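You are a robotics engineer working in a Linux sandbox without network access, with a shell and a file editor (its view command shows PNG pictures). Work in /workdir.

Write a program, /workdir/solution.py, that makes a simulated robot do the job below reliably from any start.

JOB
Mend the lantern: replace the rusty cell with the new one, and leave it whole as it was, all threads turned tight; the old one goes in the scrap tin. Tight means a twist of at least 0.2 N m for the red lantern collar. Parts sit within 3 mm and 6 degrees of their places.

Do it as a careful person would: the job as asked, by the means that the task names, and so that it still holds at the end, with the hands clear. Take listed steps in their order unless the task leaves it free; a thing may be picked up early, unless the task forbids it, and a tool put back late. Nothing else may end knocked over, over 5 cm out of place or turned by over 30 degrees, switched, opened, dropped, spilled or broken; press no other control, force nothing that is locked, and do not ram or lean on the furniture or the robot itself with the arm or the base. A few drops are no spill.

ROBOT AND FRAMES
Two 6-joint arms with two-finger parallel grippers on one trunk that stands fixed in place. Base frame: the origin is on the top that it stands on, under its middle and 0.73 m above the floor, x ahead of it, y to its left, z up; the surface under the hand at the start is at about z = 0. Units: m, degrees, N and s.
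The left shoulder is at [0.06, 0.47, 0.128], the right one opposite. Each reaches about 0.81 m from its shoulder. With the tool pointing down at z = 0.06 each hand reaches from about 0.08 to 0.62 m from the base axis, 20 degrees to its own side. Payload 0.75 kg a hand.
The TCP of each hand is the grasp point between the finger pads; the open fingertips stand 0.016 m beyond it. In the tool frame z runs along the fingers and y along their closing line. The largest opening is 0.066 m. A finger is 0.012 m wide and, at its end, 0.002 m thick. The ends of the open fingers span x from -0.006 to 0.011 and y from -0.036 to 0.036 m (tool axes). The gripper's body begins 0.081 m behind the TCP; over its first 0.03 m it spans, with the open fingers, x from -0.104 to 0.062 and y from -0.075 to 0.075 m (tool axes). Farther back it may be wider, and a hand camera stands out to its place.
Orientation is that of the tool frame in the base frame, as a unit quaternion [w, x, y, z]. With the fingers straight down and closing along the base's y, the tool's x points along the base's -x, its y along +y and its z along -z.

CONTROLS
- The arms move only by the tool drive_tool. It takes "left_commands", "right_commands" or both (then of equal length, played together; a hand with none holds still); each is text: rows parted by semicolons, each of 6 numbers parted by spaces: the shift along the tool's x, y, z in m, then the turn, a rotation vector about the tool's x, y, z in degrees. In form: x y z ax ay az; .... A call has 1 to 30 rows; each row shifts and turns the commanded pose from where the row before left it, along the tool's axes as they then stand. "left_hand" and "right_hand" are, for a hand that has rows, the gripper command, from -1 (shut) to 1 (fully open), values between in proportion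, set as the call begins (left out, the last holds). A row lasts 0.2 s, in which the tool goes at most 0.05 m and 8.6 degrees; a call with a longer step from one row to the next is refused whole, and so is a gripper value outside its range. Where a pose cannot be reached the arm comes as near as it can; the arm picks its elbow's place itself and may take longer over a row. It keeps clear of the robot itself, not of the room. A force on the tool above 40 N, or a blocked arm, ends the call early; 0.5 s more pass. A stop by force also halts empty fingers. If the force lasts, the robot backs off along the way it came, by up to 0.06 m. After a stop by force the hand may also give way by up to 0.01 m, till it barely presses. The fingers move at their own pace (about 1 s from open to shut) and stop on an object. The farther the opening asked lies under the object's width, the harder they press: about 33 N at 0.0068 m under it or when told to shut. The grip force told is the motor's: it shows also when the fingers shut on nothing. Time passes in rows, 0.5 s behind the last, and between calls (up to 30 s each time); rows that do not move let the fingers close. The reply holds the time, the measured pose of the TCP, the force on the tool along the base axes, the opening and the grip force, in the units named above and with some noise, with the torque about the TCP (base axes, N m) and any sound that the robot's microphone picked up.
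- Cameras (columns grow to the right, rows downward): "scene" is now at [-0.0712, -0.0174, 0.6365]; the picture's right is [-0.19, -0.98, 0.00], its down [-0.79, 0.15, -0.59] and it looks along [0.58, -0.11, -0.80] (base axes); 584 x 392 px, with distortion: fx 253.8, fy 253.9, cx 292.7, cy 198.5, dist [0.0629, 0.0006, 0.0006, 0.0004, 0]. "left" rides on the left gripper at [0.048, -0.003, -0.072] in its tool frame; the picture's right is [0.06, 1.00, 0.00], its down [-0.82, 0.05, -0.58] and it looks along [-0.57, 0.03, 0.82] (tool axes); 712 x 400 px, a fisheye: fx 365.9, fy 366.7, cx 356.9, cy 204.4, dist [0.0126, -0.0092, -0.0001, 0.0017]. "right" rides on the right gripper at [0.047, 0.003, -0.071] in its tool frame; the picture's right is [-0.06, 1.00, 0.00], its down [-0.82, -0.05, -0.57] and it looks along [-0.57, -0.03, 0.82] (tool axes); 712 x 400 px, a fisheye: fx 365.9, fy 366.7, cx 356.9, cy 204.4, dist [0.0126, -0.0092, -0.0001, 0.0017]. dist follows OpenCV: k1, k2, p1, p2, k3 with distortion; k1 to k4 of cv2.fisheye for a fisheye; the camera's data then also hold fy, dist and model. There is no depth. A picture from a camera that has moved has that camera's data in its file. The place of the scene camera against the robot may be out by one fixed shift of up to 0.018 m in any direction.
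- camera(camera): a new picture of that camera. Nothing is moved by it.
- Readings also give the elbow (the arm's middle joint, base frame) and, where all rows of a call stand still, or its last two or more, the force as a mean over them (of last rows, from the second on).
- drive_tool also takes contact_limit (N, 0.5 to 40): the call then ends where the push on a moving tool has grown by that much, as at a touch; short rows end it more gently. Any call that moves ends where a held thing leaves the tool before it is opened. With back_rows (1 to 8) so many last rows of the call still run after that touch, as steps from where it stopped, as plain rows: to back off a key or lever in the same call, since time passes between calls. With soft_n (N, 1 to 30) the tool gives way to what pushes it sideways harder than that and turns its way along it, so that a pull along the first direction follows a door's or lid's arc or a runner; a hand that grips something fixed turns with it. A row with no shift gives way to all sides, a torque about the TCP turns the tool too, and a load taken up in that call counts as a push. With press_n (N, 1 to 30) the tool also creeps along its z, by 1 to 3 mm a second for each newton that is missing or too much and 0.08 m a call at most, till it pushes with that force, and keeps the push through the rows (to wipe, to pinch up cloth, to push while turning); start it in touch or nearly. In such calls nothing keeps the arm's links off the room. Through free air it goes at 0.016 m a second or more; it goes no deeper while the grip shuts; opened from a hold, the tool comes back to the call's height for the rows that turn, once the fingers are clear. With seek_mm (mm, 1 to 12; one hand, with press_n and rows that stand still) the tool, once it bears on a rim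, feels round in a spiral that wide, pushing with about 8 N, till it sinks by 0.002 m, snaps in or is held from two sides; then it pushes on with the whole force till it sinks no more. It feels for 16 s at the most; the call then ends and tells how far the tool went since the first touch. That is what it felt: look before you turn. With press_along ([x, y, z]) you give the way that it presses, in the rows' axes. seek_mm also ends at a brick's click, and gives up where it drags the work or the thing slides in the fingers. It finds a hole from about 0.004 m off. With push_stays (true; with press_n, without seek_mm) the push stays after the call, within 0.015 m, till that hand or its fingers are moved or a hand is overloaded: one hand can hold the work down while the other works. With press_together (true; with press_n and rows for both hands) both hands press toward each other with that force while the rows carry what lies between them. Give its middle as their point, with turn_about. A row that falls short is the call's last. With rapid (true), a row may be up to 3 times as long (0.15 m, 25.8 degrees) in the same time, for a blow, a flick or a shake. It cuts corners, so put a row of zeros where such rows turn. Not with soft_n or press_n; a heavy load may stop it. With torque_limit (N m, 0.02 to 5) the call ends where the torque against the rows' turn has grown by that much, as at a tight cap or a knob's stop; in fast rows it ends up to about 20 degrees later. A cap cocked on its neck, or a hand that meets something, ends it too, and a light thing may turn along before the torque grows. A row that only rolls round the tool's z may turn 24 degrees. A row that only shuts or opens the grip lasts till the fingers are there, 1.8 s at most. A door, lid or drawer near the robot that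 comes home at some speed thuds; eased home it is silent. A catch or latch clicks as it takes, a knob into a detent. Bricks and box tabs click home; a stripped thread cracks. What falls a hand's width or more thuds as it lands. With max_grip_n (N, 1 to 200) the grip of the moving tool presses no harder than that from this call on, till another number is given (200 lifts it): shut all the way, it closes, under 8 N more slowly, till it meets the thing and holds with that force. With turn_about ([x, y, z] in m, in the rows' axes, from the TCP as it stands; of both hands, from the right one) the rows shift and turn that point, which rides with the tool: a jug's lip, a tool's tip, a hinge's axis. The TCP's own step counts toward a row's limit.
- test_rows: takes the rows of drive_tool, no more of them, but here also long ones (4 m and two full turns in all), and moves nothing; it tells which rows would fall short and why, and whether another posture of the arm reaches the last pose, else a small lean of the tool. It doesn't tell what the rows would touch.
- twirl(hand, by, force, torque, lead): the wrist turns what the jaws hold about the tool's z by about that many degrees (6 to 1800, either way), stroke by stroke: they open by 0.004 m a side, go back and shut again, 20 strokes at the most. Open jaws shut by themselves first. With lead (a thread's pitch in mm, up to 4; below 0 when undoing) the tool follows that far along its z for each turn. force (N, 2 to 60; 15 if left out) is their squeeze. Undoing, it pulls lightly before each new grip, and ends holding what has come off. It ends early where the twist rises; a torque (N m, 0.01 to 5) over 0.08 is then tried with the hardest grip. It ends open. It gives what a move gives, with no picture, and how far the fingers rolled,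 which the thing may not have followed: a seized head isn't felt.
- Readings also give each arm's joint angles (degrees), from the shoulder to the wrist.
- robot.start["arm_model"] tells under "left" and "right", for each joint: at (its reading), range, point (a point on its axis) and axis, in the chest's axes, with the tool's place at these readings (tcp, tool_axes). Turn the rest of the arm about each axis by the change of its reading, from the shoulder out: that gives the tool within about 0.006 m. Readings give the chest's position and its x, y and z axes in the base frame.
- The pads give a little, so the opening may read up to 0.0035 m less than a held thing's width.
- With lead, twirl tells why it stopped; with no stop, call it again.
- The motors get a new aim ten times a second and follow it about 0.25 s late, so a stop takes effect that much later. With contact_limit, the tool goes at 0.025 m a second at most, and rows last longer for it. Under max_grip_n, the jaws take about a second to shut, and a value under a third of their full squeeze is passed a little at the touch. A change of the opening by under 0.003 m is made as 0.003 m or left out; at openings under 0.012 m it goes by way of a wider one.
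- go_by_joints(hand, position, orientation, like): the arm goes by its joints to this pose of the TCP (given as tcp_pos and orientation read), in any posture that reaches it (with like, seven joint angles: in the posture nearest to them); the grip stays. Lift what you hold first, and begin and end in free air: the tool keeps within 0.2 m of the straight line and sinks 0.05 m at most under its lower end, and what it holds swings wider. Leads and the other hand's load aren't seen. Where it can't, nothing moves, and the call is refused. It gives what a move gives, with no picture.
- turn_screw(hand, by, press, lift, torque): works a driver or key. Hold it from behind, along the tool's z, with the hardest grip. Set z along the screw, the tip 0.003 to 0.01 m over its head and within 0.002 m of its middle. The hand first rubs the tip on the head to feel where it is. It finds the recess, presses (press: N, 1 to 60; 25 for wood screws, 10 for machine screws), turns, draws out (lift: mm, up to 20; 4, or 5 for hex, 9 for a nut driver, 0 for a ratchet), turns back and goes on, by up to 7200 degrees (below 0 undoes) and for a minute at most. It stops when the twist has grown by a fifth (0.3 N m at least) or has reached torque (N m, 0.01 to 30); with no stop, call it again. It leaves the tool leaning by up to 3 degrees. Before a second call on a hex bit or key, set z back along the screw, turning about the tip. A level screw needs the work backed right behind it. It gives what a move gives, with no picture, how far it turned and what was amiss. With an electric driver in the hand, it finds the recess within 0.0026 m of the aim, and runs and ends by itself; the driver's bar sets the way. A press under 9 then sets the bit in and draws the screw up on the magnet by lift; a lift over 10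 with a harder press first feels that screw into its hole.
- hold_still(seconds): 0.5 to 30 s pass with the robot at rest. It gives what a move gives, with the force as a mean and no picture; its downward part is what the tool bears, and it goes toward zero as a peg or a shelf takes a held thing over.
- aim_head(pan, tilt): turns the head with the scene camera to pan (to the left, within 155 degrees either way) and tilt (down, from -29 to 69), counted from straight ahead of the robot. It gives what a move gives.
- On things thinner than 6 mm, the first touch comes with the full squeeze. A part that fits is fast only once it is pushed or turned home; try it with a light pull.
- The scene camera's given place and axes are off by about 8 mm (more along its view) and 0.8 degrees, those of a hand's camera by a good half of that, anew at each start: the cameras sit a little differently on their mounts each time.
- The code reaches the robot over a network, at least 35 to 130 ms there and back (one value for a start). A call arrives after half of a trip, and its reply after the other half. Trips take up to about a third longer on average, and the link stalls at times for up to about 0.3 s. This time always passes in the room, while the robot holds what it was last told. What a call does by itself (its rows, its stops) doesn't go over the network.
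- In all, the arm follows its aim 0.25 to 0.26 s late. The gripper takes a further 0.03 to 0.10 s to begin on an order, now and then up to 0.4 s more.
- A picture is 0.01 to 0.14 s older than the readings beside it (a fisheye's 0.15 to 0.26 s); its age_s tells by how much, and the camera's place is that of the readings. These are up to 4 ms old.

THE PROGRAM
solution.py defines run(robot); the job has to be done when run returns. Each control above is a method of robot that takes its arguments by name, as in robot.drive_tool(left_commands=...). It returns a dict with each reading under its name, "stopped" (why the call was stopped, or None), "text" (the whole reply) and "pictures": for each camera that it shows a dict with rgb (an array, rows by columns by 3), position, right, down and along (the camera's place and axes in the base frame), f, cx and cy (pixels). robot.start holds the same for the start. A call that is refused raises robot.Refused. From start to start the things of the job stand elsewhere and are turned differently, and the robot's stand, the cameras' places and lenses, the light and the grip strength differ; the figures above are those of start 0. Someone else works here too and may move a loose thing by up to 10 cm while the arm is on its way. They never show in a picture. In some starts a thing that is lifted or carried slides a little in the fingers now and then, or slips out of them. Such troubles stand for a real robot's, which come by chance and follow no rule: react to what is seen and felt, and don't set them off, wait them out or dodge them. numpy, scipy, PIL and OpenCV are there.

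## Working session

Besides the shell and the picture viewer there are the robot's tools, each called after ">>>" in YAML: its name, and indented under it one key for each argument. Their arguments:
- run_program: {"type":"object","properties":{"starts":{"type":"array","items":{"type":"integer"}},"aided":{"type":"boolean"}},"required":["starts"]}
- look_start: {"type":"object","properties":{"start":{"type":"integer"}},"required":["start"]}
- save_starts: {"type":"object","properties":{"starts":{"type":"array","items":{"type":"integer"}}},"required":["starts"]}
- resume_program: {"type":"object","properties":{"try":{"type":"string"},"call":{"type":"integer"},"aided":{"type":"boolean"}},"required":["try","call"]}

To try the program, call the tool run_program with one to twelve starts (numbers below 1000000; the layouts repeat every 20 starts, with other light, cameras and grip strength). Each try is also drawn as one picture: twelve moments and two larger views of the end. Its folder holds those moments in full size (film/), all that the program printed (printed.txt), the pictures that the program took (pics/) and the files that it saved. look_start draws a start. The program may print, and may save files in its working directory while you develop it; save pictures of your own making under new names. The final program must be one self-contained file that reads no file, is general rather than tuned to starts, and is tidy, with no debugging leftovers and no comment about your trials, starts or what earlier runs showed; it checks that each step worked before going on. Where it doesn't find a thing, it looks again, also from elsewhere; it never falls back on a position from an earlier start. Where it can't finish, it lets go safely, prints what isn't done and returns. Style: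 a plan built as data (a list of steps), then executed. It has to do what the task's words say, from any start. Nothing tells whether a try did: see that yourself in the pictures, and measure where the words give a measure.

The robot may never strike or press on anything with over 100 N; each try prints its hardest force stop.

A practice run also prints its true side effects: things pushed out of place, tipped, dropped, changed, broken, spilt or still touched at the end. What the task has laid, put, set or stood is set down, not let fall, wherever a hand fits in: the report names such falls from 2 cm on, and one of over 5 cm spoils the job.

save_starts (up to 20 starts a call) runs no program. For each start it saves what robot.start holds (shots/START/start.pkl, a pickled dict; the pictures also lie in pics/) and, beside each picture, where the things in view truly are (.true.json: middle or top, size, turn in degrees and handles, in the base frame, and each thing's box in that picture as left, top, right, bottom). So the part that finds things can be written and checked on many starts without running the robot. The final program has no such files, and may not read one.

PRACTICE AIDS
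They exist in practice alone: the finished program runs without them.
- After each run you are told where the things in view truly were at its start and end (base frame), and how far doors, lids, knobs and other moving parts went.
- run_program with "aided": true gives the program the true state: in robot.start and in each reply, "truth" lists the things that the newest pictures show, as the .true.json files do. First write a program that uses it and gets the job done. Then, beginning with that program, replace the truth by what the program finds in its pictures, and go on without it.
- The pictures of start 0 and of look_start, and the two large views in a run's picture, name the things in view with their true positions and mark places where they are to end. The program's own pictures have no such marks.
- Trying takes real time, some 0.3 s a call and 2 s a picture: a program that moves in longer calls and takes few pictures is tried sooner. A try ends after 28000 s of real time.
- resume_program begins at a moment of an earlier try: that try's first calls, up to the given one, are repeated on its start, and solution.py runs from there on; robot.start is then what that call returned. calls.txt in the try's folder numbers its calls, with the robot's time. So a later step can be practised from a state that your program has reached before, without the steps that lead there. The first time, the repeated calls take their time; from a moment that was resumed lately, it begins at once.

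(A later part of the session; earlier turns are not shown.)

```bash
cd /workdir; cat src/40_shapes.py
```

```text
# ---------------------------------------------------------------- round parts

NEAR, FAR, ROUND = (0, 62), (100, 180), (0, 180)


class Shape:
    """A round part, measured in mm from the middle of its underside.

    rings: (radius, height, arc) of its visible circles; an arc is counted from the side that faces the eye.
    sides: (radius, from, to) of the walls whose outline shows.
    doubt: the share of its lines that reflections may fake."""

    def __init__(self, radius, height, colour, rings, sides, doubt=0.03):
        self.radius, self.height, self.colour = radius * 1e-3, height * 1e-3, colour
        self.rings, self.sides, self.doubt = rings, sides, doubt
        self.top = 1e-3 * max([height] + [z + 1 for _, z, _ in rings])
        self.extent = 1e-3 * max([radius] + [r for r, _, _ in rings])

    def middle(self, pose):
        return pose.apply(self.height / 2 * UP)

    def outline(self, eye):
        """Points and tangents of the lines seen from the eye, in the part's own frame."""
        points, tangents = [], []
        for radius, z, (first, last) in self.rings:
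            count = max(2, int((last - first) * radius ** 0.5 / 36))
            half = np.radians(first + (last - first) * (np.arange(count) + 0.5) / count)
            angle = np.r_[half, -half]
            points.append(np.c_[radius * np.cos(angle), radius * np.sin(angle), 0 * angle + z])
            tangents.append(np.c_[-np.sin(angle), np.cos(angle), 0 * angle])
        for radius, low, high in self.sides:
            x = radius * min(0.95, 1e-3 * radius / np.hypot(*eye[:2]))
            z = np.arange(low, high, 4.0)
            for y in np.array([1, -1]) * np.sqrt(radius ** 2 - x ** 2):
                points.append(np.c_[0 * z + x, 0 * z + y, z])
                tangents.append(np.tile(UP, (len(z), 1)))
        facing = about_z(np.arctan2(eye[1], eye[0])).T
        return 1e-3 * np.vstack(points) @ facing, np.vstack(tangents) @ facing

    def cover(self):
        """Points within the silhouette and just outside it, for an eye that lies towards +x and above."""
        r, h = self.radius, self.height
        inner = [(r * np.cos(a), r * np.sin(a), h * z) for a in (-0.8, 0, 0.8) for z in (0.1, 0.35, 0.6, 0.85)]
        inner += [(0.85 * r * np.cos(a), 0.85 * r * np.sin(a), h) for a in np.radians(np.arange(0, 360, 60))]
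        r = 1.2 * r + 0.004
        outer = [(0, side * r, h * z) for side in (1, -1) for z in (0.1, 0.5, 0.9)]
        outer += [(way * r * np.cos(a), r * np.sin(a), h * (way < 0)) for way in (1, -1) for a in (-0.7, 0, 0.7)]
        return np.array(inner), np.array(outer)

    def fit(self, view, place):
        """The part's pose, standing near this place, and the share of its lines that lie on edges."""
        return fit_shape(view, self, upright(place), on_level(0.008))


class Tin(Shape):
    """An open box with rounded corners."""

    def __init__(self, length, width, height, corner):
        super().__init__((length + width) / 4, height, "grey", [], [])
        angle = np.radians(np.arange(0, 360, 4.0))
        ways = np.c_[np.cos(angle), np.sin(angle)]
        core, low, high = np.array([length, width]) / 2 - corner, 0 * angle, 0 * angle + length
        for _ in range(20):
            middle = (low + high) / 2
            beyond = np.maximum(np.abs(ways) * middle[:, None] - core, 0)
            outside = np.linalg.norm(beyond, axis=1) > corner
            low, high = np.where(outside, low, middle), np.where(outside, middle, high)
        self.rim = 1e-3 * np.c_[ways * low[:, None], 0 * angle + height]
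        self.extent = 1e-3 * low.max()
        self.normals = np.c_[unit(beyond) * np.sign(ways), 0 * angle]

    def outline(self, eye):
        near = (self.normals * (eye - self.rim)).sum(1, keepdims=True) > 0
        return self.rim - 0.003 * near * self.normals, np.cross(UP, self.normals)

    def match(self, view, poses):
        """How well the tin's grey fills its rim, and ends beyond it, at each of these poses."""
        rim, normals = self.rim[::3], self.normals[::3]
        shares = []
        for offsets in (np.vstack([rim - 0.005 * normals, rim * [0.5, 0.5, 1]]),
                        np.vstack([rim + 0.007 * normals, (rim + 0.007 * normals) * [1, 1, 0]])):
            points = np.array([pose.apply(offsets) for pose in poses])
            pixels = view.pixels(points)
            seen = view.inside(pixels, 1) & in_sight(view, self, points)
            grey = sample(colour_map(view, "dull"), pixels)
            if shares:
                grey, seen = np.minimum(*np.split(grey, 2, 1)), np.logical_and(*np.split(seen, 2, 1))
            shares.append((grey * seen).sum(1) / np.maximum(seen.sum(1), 0.2 * seen.shape[1]))
        return shares[0] - shares[1]

    def fit(self, view, place):
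        """The tin's pose near this place, and the share of its rim that lies on edges."""
        poses = [Pose(about_z(yaw), point) for point in bench_grid(place, 0.03, 0.006) for yaw in np.arange(12) * np.pi / 12]
        match = self.match(view, poses)
        return self.fit_near(view, poses[match.argmax()]) if match.max() > 0.5 else (None, 0.0)

    def fit_near(self, view, guess):
        pose, score = fit_shape(view, self, guess, on_level(0.01) + [free(UP, 0.2, 0.3, turn=True)])
        return pose, min(score, self.match(view, [pose])[0] - 0.25)


class Solid(Shape):
    """A round part in any attitude.

    profile: (radius, height) of its corners, from the bottom up; rings: those of the circles that show on it.
    waist: the height at which to grip it when it has fallen.
    lie: the tilt of its axis, in degrees, when it lies on its side.
    capped: its top face, unlike its underside, lacks the part's colour."""

    def __init__(self, shape, waist, profile, rings, lie=90, capped=False):
        super().__init__(1e3 * shape.radius, 1e3 * shape.height, shape.colour, [], [], shape.doubt)
        self.top, self.extent, self.lie, self.capped = shape.top, shape.extent, np.radians(lie), capped
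        self.waist, self.profile = 1e-3 * waist, 1e-3 * np.array(profile)
        points, tangents, marked = [], [], []
        for radius, z in rings + profile:
            angle = np.linspace(0, 2 * np.pi, int(10 * radius ** 0.5), endpoint=False)
            points.append(1e-3 * np.c_[radius * np.cos(angle), radius * np.sin(angle), 0 * angle + z])
            tangents.append(np.c_[-np.sin(angle), np.cos(angle), 0 * angle])
            marked += [(radius, z) in rings] * len(angle)
        self.circles, self.tangents, self.marked = np.vstack(points), np.vstack(tangents), np.array(marked)

    def outline(self, eye):
        points, tangents, distance = [self.circles], [self.tangents], np.hypot(*eye[:2])
        for (radius, low), (other, high) in zip(self.profile, self.profile[1:]):
            if radius == other and radius < 0.9 * distance:
                x, z = radius ** 2 / distance, np.arange(low + 0.002, high - 0.001, 0.003)
                for y in np.array([1, -1]) * np.sqrt(radius ** 2 - x ** 2):
                    points.append(np.c_[0 * z + x, 0 * z + y, z] @ about_z(-np.arctan2(eye[1], eye[0])))
                    tangents.append(np.tile(UP, (len(z), 1)))
        points, tangents = np.vstack(points), np.vstack(tangents)
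        rays, steps = unit(eye - points), np.geomspace(0.001, 0.07, 12)
        x, y, z = (points + rays * np.r_[steps, -steps][:, None, None]).T
        solid = np.hypot(x, y) < np.interp(z, *self.profile.T[::-1], left=0, right=0) - 0.0002
        marked = np.r_[self.marked, np.zeros(len(points) - len(self.marked), bool)]
        keep = np.flatnonzero(~solid[:, :12].any(1) & (marked | ~solid[:, 12:].any(1)))
        cells = np.round(rays[keep] * np.linalg.norm(eye) / 0.0025)
        keep = keep[np.unique(cells, axis=0, return_index=True)[1]]
        return points[keep], tangents[keep]

    def cover(self):
        size, angle = np.sqrt(2 * self.radius * self.height / np.pi), np.radians(np.arange(0, 360, 30))
        ring = size * np.c_[np.cos(angle), np.sin(angle), 0 * angle]
        return np.vstack([0.85 * ring, 0.45 * ring[::2]]) + self.radius * UP, 2 * ring + self.radius * UP

    def resting(self, place, heading, tilt):
        """The pose with its middle over the place and its lowest edge on the bench."""
        R = about_z(heading) @ rotation([0, tilt, 0])
        lowest = (self.profile @ [-np.sin(tilt), np.cos(tilt)]).min()
        return Pose(R, at_height(place - self.height / 2 * R[:, 2], -lowest))

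    def seen_at(self, view, middle, heading, tilt):
        """The resting pose whose middle shows at the same pixel as this point."""
        height = self.middle(self.resting(middle, heading, tilt))[2]
        return self.resting(view.on_plane(view.pixels(middle), height), heading, tilt)

    def contrast(self, view, pose, shifts):
        """How much more of the part's colour lies just inside its silhouette than outside, at each pixel shift."""
        pixels = view.pixels(pose.apply(self.circles))
        ways = np.c_[np.cos(np.arange(24) * np.pi / 12), np.sin(np.arange(24) * np.pi / 12)]
        hull, middle = cv2.convexHull(pixels.astype(np.float32))[:, 0], pixels.mean(0)
        normals = (np.roll(hull, -1, 0) - hull) @ [[0, -1], [1, 0]]
        reach = 1 / (ways @ normals.T / (((hull - middle) * normals).sum(1) + 1e-9)).max(1)
        inner, outer = (sample(colour_map(view, self.colour), middle + share * reach[:, None] * ways + shifts[:, None]).mean(1)
                        for share in (0.8, 1.2))
        return inner - outer

    def fit(self, view, place):
        places, trials = bench_grid(at_height(place, self.radius), 0.024, 0.003), []
        shifts = view.pixels(places) - view.pixels(places.mean(0))
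        for tilt in (0, np.pi, *self.lie + np.radians([-70, -40, -20, 0, 20, 40, 70])):
            for heading in np.radians(np.arange(0, 1 if tilt in (0, np.pi) else 360, 15)):
                pose = self.seen_at(view, places.mean(0), heading, tilt)
                points, tangents = self.outline(pose.local(view.pose.p))
                pixels, normals = image_normals(view, view.pose, pose.apply(points), tangents @ pose.R.T)
                merit = edge_merit(view, pixels + shifts[:, None], normals, 2.0).mean(1) + 0.3 * self.contrast(view, pose, shifts)
                trials.append((merit.max(), places[merit.argmax()], heading, tilt))
        trials.sort(key=lambda trial: -trial[0])
        trials = trials[:4] + [trial for trial in trials[4:] if trial[3] in (0, np.pi, self.lie)][:6]
        pose, score = best(self.fit_near(view, self.seen_at(view, *trial[1:])) for trial in trials)
        heading, tilt = attitude(pose)
        flipped = self.lie if abs(tilt - self.lie) < 0.01 else np.pi - tilt
        return best([(pose, score), self.fit_near(view, self.seen_at(view, self.middle(pose), heading + np.pi, flipped))])

    def fit_near(self, view, pose):
        """The resting pose near this one and its score; a part that leans on something has to fit better."""
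        misses = np.abs(attitude(pose)[1] - np.array([0, np.pi, self.lie]))
        leaning = misses.min() > 0.01
        for span in (0.1, 0):
            lever = pose.p - self.middle(pose)
            ways = [UP, unit(np.cross(UP, pose.R[:, 2]))][:2 if leaning else int(misses[2] < 0.01)]
            turns = [(np.r_[np.cross(way, lever), way], span, 0.2) for way in ways]
            pose, score = fit_shape(view, self, pose, on_level(0.03 * span) + turns)
            pose = self.seen_at(view, self.middle(pose), *attitude(pose))
        contrast = self.contrast(view, pose, np.zeros((1, 2)))[0]
        return pose, score - 0.08 * leaning - 0.5 * max(0, 0.6 - contrast) - 0.4 * self.wrong_end(view, pose)

    def wrong_end(self, view, pose):
        """How far the colour of the end that faces the eye speaks against this pose."""
        if not self.capped:
            return 0.0
        top = pose.local(view.pose.p)[2] > 0
        face = pose.apply(bench_grid(top * self.height * UP, 0.005, 0.005))
        return abs(sample(colour_map(view, self.colour), view.pixels(face)).mean() - (not top))


def best(fits):
    return max(fits, key=lambda fit: fit[1], default=(None, 0.0))


def attitude(pose):
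    """The heading of a part's axis and its tilt from upright."""
    axis = pose.R[:, 2]
    return float(np.arctan2(axis[1], axis[0])), float(np.arccos(np.clip(axis[2], -1, 1)))


def edge_tensor(view, blur):
    """Per pixel, the products of the colour gradients (xx, xy, yy)."""
    if blur not in view.tensors:
        image = cv2.GaussianBlur(np.sqrt(view.rgb + 8), (0, 0), blur)
        dy, dx = (blur * d for d in np.gradient(image, axis=(0, 1)))
        view.tensors[blur] = np.stack([(dx * dx).sum(2), (dx * dy).sum(2), (dy * dy).sum(2)], -1)
    return view.tensors[blur]


def edge_strength(view, pixels, normals, blur):
    """The gradient across and along a line with these normals."""
    xx, xy, yy = np.moveaxis(sample(edge_tensor(view, blur), pixels), -1, 0)
    x, y = normals[..., 0], normals[..., 1]
    across = np.maximum(xx * x * x + 2 * xy * x * y + yy * y * y, 0)
    return np.sqrt(across), np.sqrt(np.maximum(xx + yy - across, 0))


def edge_merit(view, pixels, normals, blur):
    across, along = edge_strength(view, pixels, normals, blur)
    return (across - along) / (across + along + 0.25)


def nearest_edges(view, pixels, normals, reach):
    """The ridge of the gradient nearest to each pixel along its normal, and whether there is one."""
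    steps = np.arange(-reach - 0.5, reach + 0.51, 0.5)
    across, along = edge_strength(view, pixels[:, None] + normals[:, None] * steps[:, None], normals[:, None], 1.0)
    before, here, after = across[:, :-2], across[:, 1:-1], across[:, 2:]
    ridge = (here >= before) & (here > after) & (here > 2 * along[:, 1:-1]) & (here > 0.06)
    merit = ridge * here ** 0.5 * np.exp(-(steps[1:-1] / reach) ** 2)
    best = np.arange(len(pixels)), merit.argmax(1)
    step = steps[1:-1][best[1]] + 0.25 * ((after - before) / np.maximum(2 * here - before - after, 1e-6))[best]
    good = ridge[best]
    return pixels + normals * (good * step)[:, None], good


def clear_of_fingers(view, points):
    """Which points the fingers do not hide from a hand's camera."""
    if view.tool is None:
        return np.ones(points.shape[:-1], bool)
    points, eye = view.tool.local(points), view.tool.local(view.pose.p)
    hidden = np.zeros(points.shape[:-1], bool)
    for side in (1, -1):
        outer, _, inner = (FINGER_EDGES + [0, view.opening / 2, 0]) * [1, side, 1] - eye
        behind = side * points[..., 1] > view.opening / 2
        for edge, other in ((outer, inner), (inner, outer)):
            normal = unit(np.cross(*edge))
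            behind &= unit(points - eye) @ normal * np.sign(other[1] @ normal) > -0.008
        hidden |= behind
    return ~hidden


def in_sight(view, shape, points):
    """Which points of a shape neither the fingers nor another held part hide."""
    clear = clear_of_fingers(view, points)
    if view.held and view.held[1] is not shape:
        pose, held = view.held
        eye = pose.local(view.pose.p)
        ray = pose.local(points) - eye
        ends = np.sort([(z - eye[2]) / ray[..., 2] for z in (0, held.height)], axis=0)
        reach = np.clip(-(ray[..., :2] @ eye[:2]) / (ray[..., :2] ** 2).sum(-1), *ends)
        clear &= np.linalg.norm(eye[:2] + reach[..., None] * ray[..., :2], axis=-1) > held.extent + 0.001
    return clear


def fit_shape(view, shape, guess, freedoms, above=-1.0):
    """The pose near the guess at which the shape's lines lie on edges, and the share of them that do.

    freedoms: (six-vector of shift and turn in the base's axes, span to search either way, spread).
    above: the part is hidden below this height of its own."""
    ways, spans, spreads = (np.array(column, float) for column in zip(*freedoms))

    def lines(pose):
        points, tangents = shape.outline(pose.local(view.pose.p))
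        pixels, normals = image_normals(view, view.pose, pose.apply(points), tangents @ pose.R.T)
        bare = points[:, 2] > above
        seen = bare & view.inside(pixels) & in_sight(view, shape, pose.apply(points))
        return points[seen], pixels[seen], normals[seen], seen.sum() / bare.sum()

    def posed(x):
        return guess.nudged(x @ ways)

    x = np.zeros(len(ways))
    for blur, span in ((2.5, spans), (1.2, None)):
        points, pixels, normals, share = lines(posed(x))
        if share < 0.3:
            return guess, 0.0
        moves = np.array([view.pixels(posed(x + 1e-4 * e).apply(points)) - pixels for e in np.eye(len(x))]) / 1e-4
        pace = 1.3 * blur / np.sqrt(((moves * normals).sum(-1) ** 2).mean(1))
        counts = np.ceil(span / pace) if span is not None else np.full(len(x), 2) * (spans > 0)
        grid = np.stack(np.meshgrid(*[np.arange(-n, n + 1) * p for n, p in zip(counts, pace)]), -1).reshape(-1, len(x))
        nudges, world = grid @ ways, points @ posed(x).R.T
        trials = view.pixels(posed(x).p + world + nudges[:, None, :3] + np.cross(nudges[:, None, 3:], world))
        x = x + grid[edge_merit(view, trials, normals, blur).mean(1).argmax()]
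    for reach in (3, 2, 1.5):
        points, pixels, normals, share = lines(posed(x))
        found, good = nearest_edges(view, pixels, normals, reach)

        def misses(x):
            return ((view.pixels(posed(x).apply(points)) - found) * normals).sum(1)[good]
        x = solve(lambda x: np.r_[misses(x) / 0.5, x / spreads], x, 1e-3)
    return posed(x), float((np.abs(misses(x)) < 1.0).sum() / max(len(points), 1)) * (share > 0.3)


def fit_held(view, shape, guess):
    """The pose of a part in the fingers and its score; a long slide or a tilt has to fit clearly better."""
    x, y, z = view.tool.R.T
    view.held = guess, shape
    pivot = np.r_[np.cross(y, guess.p - view.tool.apply(PAD)), y]
    shifts = [free(x, 0.003, 0.002), free(z, 0.008, 0.002), free(y, 0, 0.0005)]
    pose, score = fit_shape(view, shape, guess, shifts)
    for start, freedoms in ((guess.shifted(-0.014 * UP), shifts), (guess, shifts + [(pivot, 0.1, 0.04)])):
        other = fit_shape(view, shape, start, freedoms)
        if other[1] > score + shape.doubt:
            pose, score = other
    return pose, score


def free(way, span, spread, turn=False):
    return (np.r_[0, 0, 0, way] if turn else np.r_[way, 0, 0, 0]), span, spread


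def upright(point):
    return Pose(np.eye(3), point)


def on_level(span):
    return [free([1, 0, 0], span, 0.02), free([0, 1, 0], span, 0.02)]


def colour_map(view, colour):
    """How well each pixel has this colour, judged against the wood of the bench."""
    if not view.colours:
        logs = np.log(cv2.GaussianBlur(view.rgb, (0, 0), 0.7) + 10)
        tint = np.dstack([logs[..., 0] - logs[..., 1], logs[..., 2] - logs[..., 1], logs.mean(2)])
        woody = tint[(np.abs(tint[..., :2] - WOOD_TINT[:2]).max(-1) < 0.12) & (tint[..., 2] > 4.2)]
        wood = np.median(woody, axis=0) if len(woody) > 2000 else WOOD_TINT
        r, b, light = np.moveaxis(tint - wood, -1, 0).astype(np.float32)
        dull = ramp(b - r, 0.04, 0.14) * ramp(b - r, 0.6, 0.45)
        view.colours = {"red": ramp(r, 0.4, 0.6) * ramp(b, -0.15, -0.05),
                        "blue": ramp(b - r, 0.5, 0.75),
                        "rust": ramp(r, 0.15, 0.25) * ramp(r, 0.65, 0.5) * ramp(b, 0.0, -0.08),
                        "dull": dull,
                        "grey": dull * ramp(light, -1.1, -0.8),
                        "wood": ramp(np.hypot(r, b), 0.14, 0.08) * ramp(light, -1.0, -0.7)}
    return view.colours[colour]


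def bench_grid(middle, span, step):
    side = np.arange(-span, span + 1e-6, step)
    return np.stack(np.meshgrid(side, side, [0.0]), -1).reshape(-1, 3) + middle


def colour_match(view, shape, places):
    """How well a patch of the shape's colour and size stands out at each of these places."""
    ahead = unit((view.pose.p - places) * [1, 1, 0])[:, None]
    shares = []
    for offsets in shape.cover():
        points = places[:, None] + ahead * offsets[:, :1] + np.cross(UP, ahead) * offsets[:, 1:2] + UP * offsets[:, 2:]
        pixels = view.pixels(points)
        seen = view.inside(pixels, 1) & in_sight(view, shape, points)
        shares.append((sample(colour_map(view, shape.colour), pixels) * seen).sum(1)
                      / np.maximum(seen.sum(1), 0.7 * len(offsets)))
    return shares[0] - 0.7 * shares[1]


def spot_colour(view, shape, places, count=3):
    """The best few of the places for this shape, each with its colour match."""
    match, spots = colour_match(view, shape, places), []
    while len(spots) < count and len(match) and match.max() > 0.3:
        spots.append((places[match.argmax()], float(match.max())))
        match = match * (np.linalg.norm(places - spots[-1][0], axis=1) > 1.2 * shape.radius)
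    return spots


WOOD_TINT = np.array([0.13, -0.25, 4.9])
FOOT = Shape(46, 36, "red", [], [])
TIN = Tin(109, 84, 40, 12)
COLLAR = Shape(29, 42, "red", [(22.9, 42.2, ROUND), (26.8, 41.9, FAR), (28.6, 0.2, NEAR), (25.7, 0.9, (135, 180))],
               [(28.5, 6, 26)])
GLOBE = Shape(22.5, 65, "grey", [(22.7, 57.9, (0, 125)), (17.5, 64.2, ROUND), (24.7, 1.1, (0, 80))], [(20.2, 12, 40)],
              doubt=0.1)
HEAD = Shape(20, 48, "grey", [(24.3, 0, (0, 75)), (19.4, 3.5, NEAR), (19.4, 26.4, NEAR), (16.3, 41.6, (0, 125)),
                              (19, 40.2, (80, 150)), (6.7, 56.9, FAR)], [(19.2, 16, 40), (7.2, 44, 56)], doubt=0.15)
BARE_HEAD = Shape(19, 30, "grey", [(24.3, 0, (0, 75)), (19.4, 3.5, NEAR), (19.3, 26, (75, 150)), (6.7, 56.9, FAR)],
                  [(7.2, 32, 56)], doubt=0.15)
REFLECTOR = Shape(19, 16, "grey", [(16.3, 15.6, (0, 125)), (18.6, 14.6, (60, 180)), (7.9, 1, ROUND)], [], doubt=0.1)
NEW_CELL = Shape(16, 67, "blue", [(15.8, 65.8, FAR), (12, 66.8, ROUND), (14.9, 0.2, NEAR)], [(15.7, 4, 64)])
OLD_CELL = Shape(16, 67, "rust", [(15.8, 65.8, FAR), (5.3, 68.9, ROUND), (14.9, 0.2, NEAR)], [(15.9, 4, 64)])
NECK = Shape(24.5, 56, None, [(24.1, 55.4, (70, 130)), (24.2, 36, (0, 75))], [(24.9, 39, 54)])
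CAPPED_NECK = Shape(24.5, 58, None, [(24.4, 58, (0, 75)), (24.2, 36, (0, 50))], [])
FALLEN = {
    COLLAR: Solid(COLLAR, 21, [(28.5, 0), (28.5, 40), (26.8, 42)], [(28.5, 0), (25.7, 0), (26.8, 42), (22.9, 42)]),
    GLOBE: Solid(GLOBE, 32, [(24.7, 0), (24.7, 2), (22.4, 2.1), (22.4, 58), (17.5, 64.5)],
                 [(24.7, 0), (20.2, 0), (17.5, 64.5)], lie=92),
    HEAD: Solid(HEAD, 19, [(24.3, 0), (24.3, 3), (19.3, 3.1), (19.3, 42), (7, 42.1), (7, 57)],
                [(24.3, 0), (24.3, 3), (16.8, 0), (19.3, 26), (7, 57)], lie=101),
    BARE_HEAD: Solid(BARE_HEAD, 19, [(24.3, 0), (24.3, 3), (19.3, 3.1), (19.3, 26), (7, 26.1), (7, 57)],
                     [(24.3, 0), (24.3, 3), (16.8, 0), (19.3, 26), (7, 57)], lie=102),
    REFLECTOR: Solid(REFLECTOR, 13, [(11, 0), (17, 7), (18.6, 16)], [(7.9, 0), (16.3, 16), (18.6, 16)], lie=60),
    NEW_CELL: Solid(NEW_CELL, 34, [(16, 0), (16, 67.5)], [(16, 0), (16, 67.5)], capped=True),
    OLD_CELL: Solid(OLD_CELL, 34, [(16, 0), (16, 67.5), (5.3, 67.6), (5.3, 70)], [(16, 0), (16, 67.5), (5.3, 70)])}
```

```bash
cd /workdir; cat src/50_bench.py
```

```text
# ---------------------------------------------------------------- the bench and what is on it

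ON_BENCH, IN_LANTERN, IN_TIN = "on the bench", "in the lantern", "in the tin"
IN_HAND, ON_HEAD, LOST = "in the hand", "on the light head", "lost"
NECK_TOP, TIN_FLOOR = 0.056, 0.004
LOOK_HEIGHT = 0.16
MIDDLE_LEAN = np.radians(7)

# Points on the open fingers, the gripper's body and the wrist (tool frame).
HAND = 1e-3 * np.array([(x, side * y, z) for side in (1, -1)
                        for z, y, xs in ((16, 36, (-6, 9)), (0, 42, (-8, 12)), (-15, 49, (-13, 15)), (-30, 56, (-19, 18)),
                                         (-50, 66, (-25, 0, 22)), (-60, 15, (35, 70)))
                        for x in xs]
                       + [(x, y, z) for x in np.linspace(-104, 62, 7) for y in np.linspace(-75, 75, 6) for z in (-81, -111)]
                       + [(x, y, z) for x in (-50, 0, 50) for y in (-50, 0, 50) for z in (-150, -190, -230)])


class Part:
    """A loose thing. Heights in m: of its underside when seated in the lantern, of what it has to pass
    over on the way there, and of the pads above its underside; width is that between the pads."""

    def __init__(self, name, shape, place, seat=0.0, rim=0.0, hold=0.0, width=0.0):
        self.name, self.shape, self.place = name, shape, place
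        self.seat, self.rim, self.hold, self.width = seat, rim, hold, width
        self.pose = None
        self.fallen = False
        self.tilt = 0.0

    @property
    def model(self):
        return FALLEN[self.shape] if self.fallen else self.shape

    @property
    def settled(self):
        """Whether it stands upright and, in the lantern, has gone all the way down."""
        return not self.fallen and self.pose.p[2] < self.seat + 0.01

    @property
    def middle(self):
        return self.shape.middle(self.pose)

    @property
    def top(self):
        return self.cylinder()[3]

    def cylinder(self):
        """The upright cylinder (x, y, radius, top) round it."""
        if not self.fallen:
            return *self.pose.p[:2], self.shape.extent, self.pose.p[2] + self.shape.top
        points = self.pose.apply(self.model.circles)
        return *self.middle[:2], np.linalg.norm((points - self.middle)[:, :2], axis=1).max(), points[:, 2].max()


def at_least(pose, height):
    return pose.shifted(max(0.0, height - pose.p[2]) * UP)


def grasp_pose(point, yaw, lean):
    """The hand's pose with the middle of its pads at this point."""
    pose = hand_pose(point, yaw, lean)
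    return pose.shifted(-pose.R @ PAD)


def carry_pose(grip, point, yaw, tilt=0.0):
    """The hand's pose at which a part held like this has this tilt, and its underside's middle at the point."""
    R = hand_pose(point, yaw).R
    axis = R @ grip.R[:, 2]
    R = rotation(unit(np.cross(axis, UP)) * (np.arccos(np.clip(axis[2], -1, 1)) - tilt)) @ R
    return Pose(R, point - R @ grip.p)


def least_lean(arm, *points):
    """The least lean with which the arm can work at all these points, or None."""
    for lean in np.radians([0, 10, 20, -15]):
        if all(arm.reaches(hand_pose(at_height(p + 0.01 * unit(p - arm.shoulder), LOOK_HEIGHT + 0.015),
                                     bearing(arm.shoulder, p), lean)) for p in points):
            return lean
    return None


class Bench:
    """What is known of the things on the bench, and where that leaves room."""

    def __init__(self):
        self.parts = {part.name: part for part in (
            Part("collar", COLLAR, IN_LANTERN, seat=0.051, rim=0.124, hold=0.022, width=0.057),
            Part("globe", GLOBE, IN_LANTERN, seat=0.059, rim=0.114, hold=0.038, width=0.0443),
            Part("reflector", REFLECTOR, ON_HEAD, seat=0.082, rim=0.114, hold=0.012, width=0.0368),
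            Part("head", HEAD, IN_LANTERN, seat=0.056, rim=0.078, hold=0.014, width=0.038),
            Part("rusty cell", OLD_CELL, IN_LANTERN, seat=0.008, rim=NECK_TOP, hold=0.059, width=0.0316),
            Part("new cell", NEW_CELL, ON_BENCH, seat=0.008, rim=NECK_TOP, hold=0.059, width=0.0316),
            Part("tin", TIN, ON_BENCH))}
        self.tin = self.parts["tin"]
        self.lantern = self.overview = None
        self.clutter = np.zeros((0, 4))
        self.taken = []

    def at(self, place):
        return [part for part in self.parts.values() if part.place == place]

    def seat_pose(self, part):
        return upright(at_height(self.lantern.p, part.seat))

    def place_lantern(self, pose):
        self.lantern = pose
        for part in self.at(IN_LANTERN):
            part.pose = self.seat_pose(part)

    def bareness(self, places, span):
        """The share of bare wood round each of these places in the first picture from the head."""
        around = places[:, None] + bench_grid(np.zeros(3), span, span / 4)
        return sample(colour_map(self.overview, "wood"), self.overview.pixels(around)).mean(1)

    def map_clutter(self):
        """Notes the places that are taken by things which are no part of the job."""
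        places = bench_grid([0.1, 0, 0.015], 0.7, 0.025)
        places = places[(places[:, 0] > -0.15) & (places[:, 0] < 0.65) & (self.room(places) > 0.06)]
        places = places[self.bareness(places, 0.012) < 0.3]
        self.clutter = np.c_[places[:, :2], np.tile([0.018, 0.2], (len(places), 1))]

    def obstacles(self, without=()):
        """Upright cylinders (x, y, radius, top) round everything that stands on the bench."""
        found = [(*self.lantern.p[:2], radius, top) for radius, top in ((0.088, 0.013), (0.062, FOOT_TOP), (0.025, NECK_TOP))]
        return np.array(found + [part.cylinder() for part in self.parts.values()
                                 if part.pose is not None and part.place != IN_HAND and part not in without])

    def room(self, places, without=()):
        """The distance from each of these places to the nearest obstacle."""
        things = self.obstacles(without)
        return (np.linalg.norm(places[:, None, :2] - things[:, :2], axis=-1) - things[:, 2]).min(1)

    def clearance(self, pose, without=()):
        """The room round the open hand; one that leans far also has to mind the clutter."""
        points, things = pose.apply(HAND)[:, None], self.obstacles(without)
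        if pose.R[2, 2] > -0.9:
            things = np.vstack([things, self.clutter])
        beside = np.linalg.norm(points[..., :2] - things[:, :2], axis=-1) - things[:, 2]
        return min(np.maximum(beside, points[..., 2] - things[:, 3]).min(), 4 * points[HAND[:, 2] < FINGERTIP, 0, 2].min())

    def ceiling(self):
        """The height at which fingertips or a carried part pass over everything."""
        return max(self.obstacles()[:, 3].max(), 0.07) + 0.014

    def lifted(self, arm, pose):
        """The pose, raised so far that the hand and its load pass over everything."""
        lowest = pose.apply(HAND)[:, 2].min()
        if arm.held:
            lowest = min(lowest, (pose @ arm.grip).apply(FALLEN[arm.held.shape].circles)[:, 2].min())
        return pose.shifted(max(0.0, self.ceiling() - lowest) * UP)

    def can_work(self, arm, pose, without=()):
        """Whether the hand has room at this pose, and reaches it from above."""
        return self.clearance(pose, without) > 0 and arm.reaches(pose) and arm.reaches(at_least(pose, LOOK_HEIGHT + 0.012))

    def ways(self, arm, pose_at, point, without=()):
        """The poses pose_at(yaw) at which the hand can work, those with the most room first."""
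        def merit(turn):
            return min(self.clearance(poses[turn], without), 0.012) - 0.002 * abs(turn)

        heading = bearing(arm.shoulder, point)
        poses = {turn: pose_at(heading + turn) for turn in np.radians([0, -20, 20, -40, 40, -65, 65, -90, 90])}
        return (poses[turn] for turn in sorted(poses, key=merit, reverse=True) if self.can_work(arm, poses[turn], without))

    def ways_down(self, arm, point, without=()):
        """The hand's poses at which its load rests on this point."""
        return self.ways(arm, lambda yaw: carry_pose(arm.grip, point, yaw, arm.held.tilt), point, without)

    def grips(self, part, pose, arms, quarters):
        """Grips on a fallen part at this pose, to set it down so many quarter turns nearer to upright.

        Each is the arm, the hand's pose and the part's next tilt."""
        heading, tilt = attitude(pose)
        rests = np.array([0, part.model.lie, np.pi])
        wanted = rests[max(np.abs(rests - tilt).argmin() - quarters, 0)]
        point = pose.apply(part.model.waist * UP)
        for arm in arms:
            for yaw in heading + np.radians(np.arange(0, 360, 30 if tilt > 3 else 180)):
                for way in (1, -1) if tilt > 3 else (np.cos(yaw - heading),):
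                    hand = grasp_pose(point, yaw, MIDDLE_LEAN + way * (wanted - tilt) / 2)
                    if self.can_work(arm, hand, [part]):
                        yield arm, hand, wanted

    def landing(self, arm, takers):
        """The hand's pose for setting its load on a free spot, from which the takers can go on with it."""
        part = arm.held
        for spot in self.free_spots(part, takers):
            for hand in self.ways_down(arm, spot + FALLEN[part.shape].resting(spot, 0.0, part.tilt).p * UP):
                poses = [(hand @ arm.grip).nudged(np.r_[np.zeros(5), turn]) for turn in (-0.1, 0.1)]
                if not part.tilt or all(any(self.grips(part, pose, takers, 1)) for pose in poses):
                    return hand
        raise Trouble(f"there is no free place for the {part.name}")

    def free_spots(self, part, arms):
        """Bare places on the bench that these arms reach well, away from the other things; the best first."""
        spots = bench_grid([0.27, 0, 0], 0.4, 0.02)
        spots = spots[(spots[:, 0] > 0.14) & (spots[:, 0] < 0.37)]
        room = np.min([self.room(spots, [part])] + [np.linalg.norm(spots - spot, axis=1) - 0.03 for spot in self.taken], 0)
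        spans = np.array([np.linalg.norm((spots - arm.shoulder)[:, :2], axis=1) for arm in arms])
        cost = 8 * np.maximum((0.13 if part.fallen else 0.085) - room, 0) + 9 * (room < 0.035) \
            + 6 * np.maximum(spans.max(0) - 0.53, 0) + 10 * np.maximum(0.27 - spans.min(0), 0) \
            + 2 * np.maximum(0.9 - self.bareness(spots, 0.05), 0) \
            + 0.5 * np.linalg.norm(spots - self.lantern.p, axis=1) + 0.5 * np.abs(spots[:, 0] - 0.25)
        return (spots[i] for i in np.argsort(cost)[:80]
                if cost[i] < 9 and all(least_lean(arm, spots[i]) is not None for arm in arms))

    def places_for(self, part, middle, span, step):
        """The places in this square where the part could be."""
        places = bench_grid(at_height(middle, 0.0), span, step)
        places = places[(places[:, 0] > 0.03) & (places[:, 0] < 0.55) & (np.abs(places[:, 1]) < 0.48)]
        return places[self.vacant(places, part)]

    def vacant(self, places, part):
        """Which places are not in the lantern's foot or the clutter nor in another thing of the part's colour."""
        vacant = np.abs(self.lantern.local(places)[:, :2]).max(1) > 0.06
        vacant &= KDTree(self.clutter[:, :2]).query(places[:, :2])[0] > 0.022
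        for other in self.at(ON_BENCH):
            if other is not part and other.shape.colour == part.shape.colour:
                vacant &= np.linalg.norm((places - other.middle)[:, :2], axis=1) > other.shape.radius + 0.008
        return vacant

    def vantage(self, arm, point, yaw):
        """A pose from which the hand's camera sees this point of the bench, or None."""
        for back, lean in ((0.06, 0), (0.09, 0), (0.1, 10), (0.13, 20), (0.17, 25), (0.22, 30), (0.0, -15), (-0.04, -25)):
            pose = hand_pose(at_height(point, LOOK_HEIGHT) + about_z(yaw) @ [-back, 0, 0], yaw, np.radians(lean))
            pose = self.lifted(arm, pose)
            if abs(pose.p[1]) < abs(arm.shoulder[1]) + 0.03 and arm.reaches(pose.shifted(0.01 * UP)):
                return pose
        return None
```

```bash
cd /workdir; sed -n 1,330p src/60_job.py
```

```text
# ---------------------------------------------------------------- the job

SQUEEZE = 25
PITCH, COLLAR_TIGHT, TIGHT_TWIST = 0.004, 0.038, 0.32
GOOD_FIT, SURE_FIT = 0.42, 0.5
AIMS = 1e-3 * np.array([(0, 0, 0), (0, 0, 0), (1.5, 0, 0), (-1.5, 0, 0), (0, 1.5, 0), (0, -1.5, 0)])

# Views of the lantern for calibration: yaw, lean and roll in degrees, then distance and height in m.
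SURVEY = [(0, 0, 0, 0.045, 0.17), (50, 0, 0, 0.04, 0.17), (50, 0, 0, 0.09, 0.22), (0, 20, 15, 0.09, 0.18),
          (-50, 0, 0, 0.04, 0.17), (-50, -12, -15, 0.02, 0.19), (0, 0, 0, 0.1, 0.16), (-10, 0, 0, 0.02, 0.2),
          (0, 10, -15, 0.07, 0.17), (90, 0, 0, 0.05, 0.17), (30, -15, 0, 0.0, 0.17), (-30, 25, 0, 0.11, 0.15)]


class Job:
    def __init__(self, robot):
        self.robot, self.bench = robot, Bench()
        self.worker, self.helper = self.arms = [Arm(robot, "left"), Arm(robot, "right")]
        self.twists = []

    # ---- getting about

    def rise(self, arm):
        goal = self.bench.lifted(arm, arm.pose) if self.bench.lantern else arm.pose
        if goal.p[2] > arm.pose.p[2] + 0.004:
            arm.move(goal, stride=0.008)

    def travel(self, arm, goal, within=None):
        """Up, across and down to the goal, with the other arm out of the way."""
        self.park(self.helper if arm is self.worker else self.worker)
        arm.parked = False
        above = self.bench.lifted(arm, goal)
        if gap(arm.pose.p, goal.p) > 0.015 or np.linalg.norm(arm.pose.error_to(goal)[3:]) > 0.2:
            self.rise(arm)
            arm.move(above, stride=0.012 if arm.held else 0.03, within=within if above.p[2] < goal.p[2] + 0.004 else None)
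        if np.abs(arm.pose.error_to(goal) * [1, 1, 1, 0.1, 0.1, 0.1]).max() > 0.003:
            arm.move(goal, stride=0.012, within=within)

    def park(self, arm):
        if not arm.parked:
            self.rise(arm)
            arm.move(hand_pose([0.32, 0.9 * arm.shoulder[1], 0.24], 0.0))
            arm.parked = True

    def arm_for(self, point):
        """The worker if it reaches this point, else the helper; calibrated."""
        arm = self.worker
        if least_lean(arm, point) is None and gap(point, self.helper.shoulder) < gap(point, arm.shoulder) + 0.1:
            arm = self.helper
        self.survey(arm)
        return arm

    # ---- calibrating

    def survey_pose(self, arm, yaw, lean, roll, back, height):
        """One view of the lantern, swung towards the shoulder until the arm reaches it."""
        centre = self.bench.lantern.p
        heading = bearing(arm.shoulder, centre)
        yaw, lean, roll = np.radians([yaw, lean, roll]) * [np.sign(arm.shoulder[1]), 1, 1] + [heading, 0, 0]
        pose = hand_pose(about_z(yaw) @ [-back, -np.tan(roll) * (height - 0.03), height], yaw, lean, roll)
        for swing in np.radians(np.arange(0, 45, 5)):
            swung = self.bench.lifted(arm, Pose(rotation(swing * about_z(heading) @ [0, -1, 0]), centre) @ pose)
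            if arm.reaches(swung.shifted(0.005 * UP)):
                return swung
        return None

    def survey(self, arm):
        """Calibrates an arm and its camera on the lantern; the first arm also measures the lantern's place."""
        if arm.calibrated:
            return
        bench, known, views, cameras, mount = self.bench, self.worker.calibrated, [], [], None
        for entry in SURVEY:
            pose = self.survey_pose(arm, *entry)
            if pose is None:
                continue
            self.travel(arm, pose)
            view = arm.look()
            if mount is None:
                mount = fit_mount(view, arm.given_mount)
                arm.mount = mount or arm.mount
                view.pose = view.tool @ arm.mount
            if not known and not views:
                bench.place_lantern(match_foot(view, bench.lantern.p) or bench.lantern)
            camera = fit_camera(view, bench.lantern)
            if camera is not None:
                views.append(view)
                cameras.append(camera)
        if len(views) < 4:
            raise Mishap(f"the {arm.side} camera does not see the lantern")
        lantern, screws, miss = calibrate(arm, views, cameras, bench.lantern, known)
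        log('calib', arm.side, len(views), screws, '%.2f' % miss, dg(arm.offsets), mm(arm.mount.p), mm(lantern.p), dg(rotation_vector(lantern.R)))  #DBG
        if screws < 5 or miss > 1.5:
            raise Mishap(f"the {arm.side} camera's views of the lantern do not agree")
        arm.calibrated = True
        if known:
            arm.origin = bench.lantern.p - lantern.p
        else:
            bench.place_lantern(lantern)

    # ---- finding things

    def look_over(self, pan=0):
        """A picture of the whole bench from the head, with both arms out of the way."""
        for arm in self.arms:
            self.park(arm)
        self.robot.aim_head(pan=pan, tilt=58)
        self.robot.hold_still(seconds=0.5)
        return self.aligned(View(self.robot.camera(camera="scene")["pictures"]["scene"]))

    def aligned(self, view):
        """The head's picture, with its camera shifted so that the lantern shows where it has been measured."""
        if self.worker.calibrated:
            centre = self.bench.lantern.p
            for foot, _ in spot_colour(view, FOOT, bench_grid(centre, 0.06, 0.003), 1):
                view.pose = view.pose.shifted(centre - foot)
        return view

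    def look_at(self, arm, point, turn=0.0):
        """A picture of this point from the hand's camera, or None where the arm does not get there."""
        vantage = self.bench.vantage(arm, point, bearing(arm.shoulder, point) + turn)
        if vantage is None:
            return None
        self.travel(arm, vantage)
        return arm.look()

    def hints(self, view, part):
        """Places at which the head's picture shows something like the part."""
        places = self.bench.places_for(part, [0.3, 0, 0], 0.48, 0.006)
        return [place for place, _ in spot_colour(view, part.model, places, 4)]

    def recognise(self, arm, part, point, turn=0.0):
        """Looks for the part on the bench round this point, and notes its pose if it is there."""
        view = self.look_at(arm, point, turn)
        if view is None:
            return False
        spots = spot_colour(view, part.model, self.bench.places_for(part, point, 0.14, 0.004), 4)
        fits = [part.model.fit(view, place) for place in [at_height(point, 0.0)] + [place for place, _ in spots]]
        pose, score = best(fit for fit in fits if fit[0] and self.bench.vacant(part.model.middle(fit[0])[None], part)[0])
        log('recognise', part.name, pose and (mm(pose.p), dg(attitude(pose))), '%.2f' % score)  #DBG
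        shown(view, part.model, pose, '%s %.2f' % (part.name, score))  #DBG
        if score > GOOD_FIT:
            part.pose, part.place = pose, ON_BENCH
        return score > GOOD_FIT

    def guesses(self, part):
        """Where to look for a part, and from which side: where it was, then at the head's hints."""
        if part.place == ON_BENCH and part.pose is not None:
            yield from ((part.middle, turn) for turn in (0.0, 0.8, -0.8))
        for pan, turn in ((0, 0.0), (20, 0.8), (-20, -0.8)):
            yield from ((place, turn) for place in self.hints(self.look_over(pan), part))

    def locate(self, part, arm=None):
        """Finds a part on the bench, standing or else fallen; returns the arm that has seen it."""
        for fallen in sorted({part.fallen, part.shape in FALLEN}):
            part.fallen = fallen
            for point, turn in self.guesses(part):
                finder = arm or self.arm_for(point)
                if self.recognise(finder, part, point, turn):
                    self.settle_attitude(finder, part)
                    return finder
        raise Trouble(f"the {part.name} is not to be found")

    def settle_attitude(self, arm, part):
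        """Looks at one end of a lying part to tell which it is, and notes when a part stands upright."""
        heading, tilt = attitude(part.pose)
        if part.fallen and tilt > 0.01:
            turn = wrapped(heading - bearing(arm.shoulder, part.middle), np.pi) if tilt < 3 else 0.6
            self.recognise(arm, part, part.middle, turn)
        if part.fallen and attitude(part.pose)[1] < 0.1:
            part.fallen, part.pose = False, upright(at_height(part.middle, 0.0))

    def fit_standing(self, view, part, pose):
        """The pose near this one at which the part stands, and its score."""
        seated = abs(pose.p[2] - part.seat) < 0.001
        hidden = NECK_TOP - part.seat if seated and part.seat < NECK_TOP - 0.01 else -1.0
        return fit_shape(view, part.shape, pose, on_level(0.005 if seated else 0.01), hidden)

    def refine(self, arm, part):
        """Measures a part that stands right under the hand."""
        view = arm.look()
        pose, score = self.fit_standing(view, part, part.pose)
        log('refine', part.name, mm(pose.p), mm(pose.p - part.pose.p), '%.2f' % score)  #DBG
        shown(view, part.shape, pose, '%s refine %.2f' % (part.name, score))  #DBG
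        if score < GOOD_FIT - 0.1:
            self.doubt(part)
            raise Mishap(f"the {part.name} is not where it was")
        part.pose = pose

    def doubt(self, part):
        """Notes that a part may have fallen over; unless it was on the bench, it may be anywhere, also on the lantern."""
        part.fallen = True
        if part.place != ON_BENCH:
            part.place, part.pose = LOST, upright(at_height(self.bench.lantern.p, min(part.rim, 0.08)))

    def shows_in_tin(self, view, part):
        floor = self.bench.tin.pose.apply(bench_grid(0.02 * UP, 0.032, 0.004) * [1.4, 1, 1])
        share = sample(colour_map(view, part.shape.colour), view.pixels(floor)).mean()
        log('in tin?', '%.2f' % share)  #DBG
        return share > 0.06

    def seek(self, part):
        """Finds a lost part: in its seat or perched above it, in the tin or on the bench."""
        view = self.look_at(self.worker, self.bench.lantern.p)
        pose, score = best(self.fit_standing(view, part, pose) for pose in (self.bench.seat_pose(part), part.pose))
        log('in seat?', part.name, mm(pose.p - self.bench.lantern.p), '%.2f' % score)  #DBG
        shown(view, part.shape, pose, '%s seat? %.2f' % (part.name, score))  #DBG
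        if score > SURE_FIT:
            part.place, part.pose, part.fallen = IN_LANTERN, pose, False
            return
        if part.shape is OLD_CELL:
            tin = self.bench.tin
            if self.shows_in_tin(self.locate(tin).look(), part):
                part.place, part.pose, part.fallen = IN_TIN, upright(at_height(tin.pose.p, TIN_FLOOR)), False
                return
        self.locate(part)

    def check_grip(self, arm):
        """Measures how the held part lies in the fingers, and returns the picture."""
        part, view = arm.held, arm.look()
        if not arm.holds():
            raise Mishap(f"the {part.name} has left the fingers")
        guess = view.tool @ arm.grip
        pose, score = fit_held(view, part.model, guess)
        log('in hand', part.name, 'w', arm.opening, 'at', mm(pose.p), 'change', mm((pose.p - guess.p) @ view.tool.R), 'tilt', dg(attitude(pose)), '%.2f' % score)  #DBG
        shown(view, part.model, pose, '%s held %.2f' % (part.name, score))  #DBG
        if score > GOOD_FIT:
            arm.grip = view.tool.inverse() @ pose
        elif part.model is HEAD:
            self.check_reflector(arm, view, score)
        view.held = view.tool @ arm.grip, part.model
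        return view

    def check_reflector(self, arm, view, to_beat):
        """Sees whether the fingers hold the reflector alone; from then on it is a part of its own."""
        head, reflector = arm.held, self.bench.parts["reflector"]
        pose, score = fit_held(view, REFLECTOR, upright(view.tool.apply(PAD) - reflector.hold * UP))
        log('reflector alone?', mm(pose.p), dg(attitude(pose)), '%.2f' % score)  #DBG
        shown(view, REFLECTOR, pose, 'refl? %.2f' % score)  #DBG
        if score > max(to_beat, 0.3) and view.tool.local(pose.p)[2] > FINGERTIP - 0.003:
            arm.held, arm.grip = reflector, view.tool.inverse() @ pose
            reflector.place, head.shape = IN_HAND, BARE_HEAD
            self.doubt(head)
            raise Mishap("the light head has slid out from under its reflector")

    # ---- taking

    def pick(self, arm, part, lean):
        """Takes a part that stands upright."""
        place, stack = part.pose.p, self.bench.at(IN_LANTERN) if part.place == IN_LANTERN else [part]
        pose = next(self.bench.ways(arm, lambda yaw: grasp_pose(place + part.hold * UP, yaw, lean), place, stack), None)
        if pose is None:
            raise Trouble(f"there is no room to grip the {part.name}")
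        highest = max(other.top for other in stack)
        self.travel(arm, at_least(pose, highest + 0.03), within=0.002)
        if part.place == ON_BENCH or part.shape is not COLLAR:
            self.refine(arm, part)
        pose, part.tilt = pose.shifted(part.pose.p - place), 0.0
        arm.move(at_least(pose, min(highest + 0.024, pose.p[2] + 0.03)), stride=0.008)
        self.grasp(arm, part, pose)

    def grasp(self, arm, part, pose):
        """Feels down to the pose, shuts the fingers on the part and lifts it."""
        if not arm.lower(pose, touch=6.0) or arm.pose.p[2] < pose.p[2] + 0.004:
            arm.set_opening(0, max_grip_n=SQUEEZE)
        log('closed', part.name, arm.opening, arm.squeeze, mm(arm.pose.p))  #DBG
        if abs(arm.opening - part.width) > 0.004:
            self.doubt(part)
            raise Mishap(f"the fingers did not close on the {part.name}")
        source, part.place = part.place, IN_HAND
        arm.held, arm.grip = part, arm.pose.inverse() @ part.pose
        arm.grip.p[1] -= arm.grip.apply(part.pose.local(pose.apply(PAD)) * UP)[1]
        if source == IN_LANTERN:
            arm.draw_up(part.rim + 0.004 - part.pose.p[2])
        self.rise(arm)
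        view, head = self.check_grip(arm), self.bench.parts["head"]
        if source == head.place == IN_LANTERN and not self.head_shows(view):
            self.land(arm, part.pose.p, IN_LANTERN, part.rim)
            if not self.head_shows(arm.look()):
                self.doubt(head)
            raise Mishap(f"the light head came along with the {part.name}")

    def head_shows(self, view):
        """Whether the head's white flange covers the black neck."""
        centre = self.bench.lantern.p
        angles = bearing(centre, view.pose.p) + np.linspace(-0.6, 0.6, 9)
        flange = centre + np.c_[0.0225 * np.cos(angles), 0.0225 * np.sin(angles), 0 * angles + NECK_TOP + 0.001]
        share = np.median(sample(view.rgb, view.pixels(flange))) / np.percentile(view.rgb, 80)
        log('flange', '%.2f' % share)  #DBG
        return share > 0.4

    def fallen_grip(self, part):
        """The grip that turns a fallen part a quarter nearer to upright or, failing that, one to lay it elsewhere."""
        for quarters in (1, 0):
            for arm, pose, part.tilt in self.bench.grips(part, part.pose, [self.worker, self.helper], quarters):
                log('turn over', part.name, arm.side, dg([*attitude(part.pose), part.tilt, yaw_of(pose), np.arccos(-pose.R[2, 2])]))  #DBG
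                return arm, pose
        raise Trouble(f"there is no room to grip the fallen {part.name}")

    def turn_over(self, part, finder):
        arm, pose = self.fallen_grip(part)
        if arm is not finder:
            self.survey(arm)
            self.locate(part, arm)
            arm, pose = self.fallen_grip(part)
        self.travel(arm, at_least(pose, part.top + 0.024), within=0.002)
        self.grasp(arm, part, pose)
        self.set_down(arm, [arm])

    # ---- setting down

    def hover(self, arm, pose, rim=0.0):
        """Brings the held part over this pose of the hand, clear of the rim, and takes a picture."""
        if pose is None:
            raise Mishap(f"there is no room to set the {arm.held.name} down")
        self.travel(arm, pose.shifted((max(rim - (pose @ arm.grip).p[2], 0) + 0.018) * UP), within=0.002)
        return self.check_grip(arm)

    def land(self, arm, point, place, rim=0.0):
        """Lowers the held part, guided from the rim on, and lets go if it comes to rest on the point."""
        part = arm.held
        goal = carry_pose(arm.grip, point, yaw_of(arm.pose), part.tilt)
        guided = (goal.p[2] + 0.005, goal.p[2] + rim - point[2] + 0.002) if rim else (-1.0, -1.0)
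        touched = arm.lower(goal.shifted(-0.012 * UP), guided=guided)
        pose = arm.pose @ arm.grip
        log('put', part.name, touched, mm(pose.p - point), 'tilt', dg(attitude(pose)))  #DBG
        if not arm.holds():
            raise Mishap(f"the {part.name} has left the fingers")
        if not touched or pose.p[2] > point[2] + (0.01 if part.fallen else 0.006):
            return False
```

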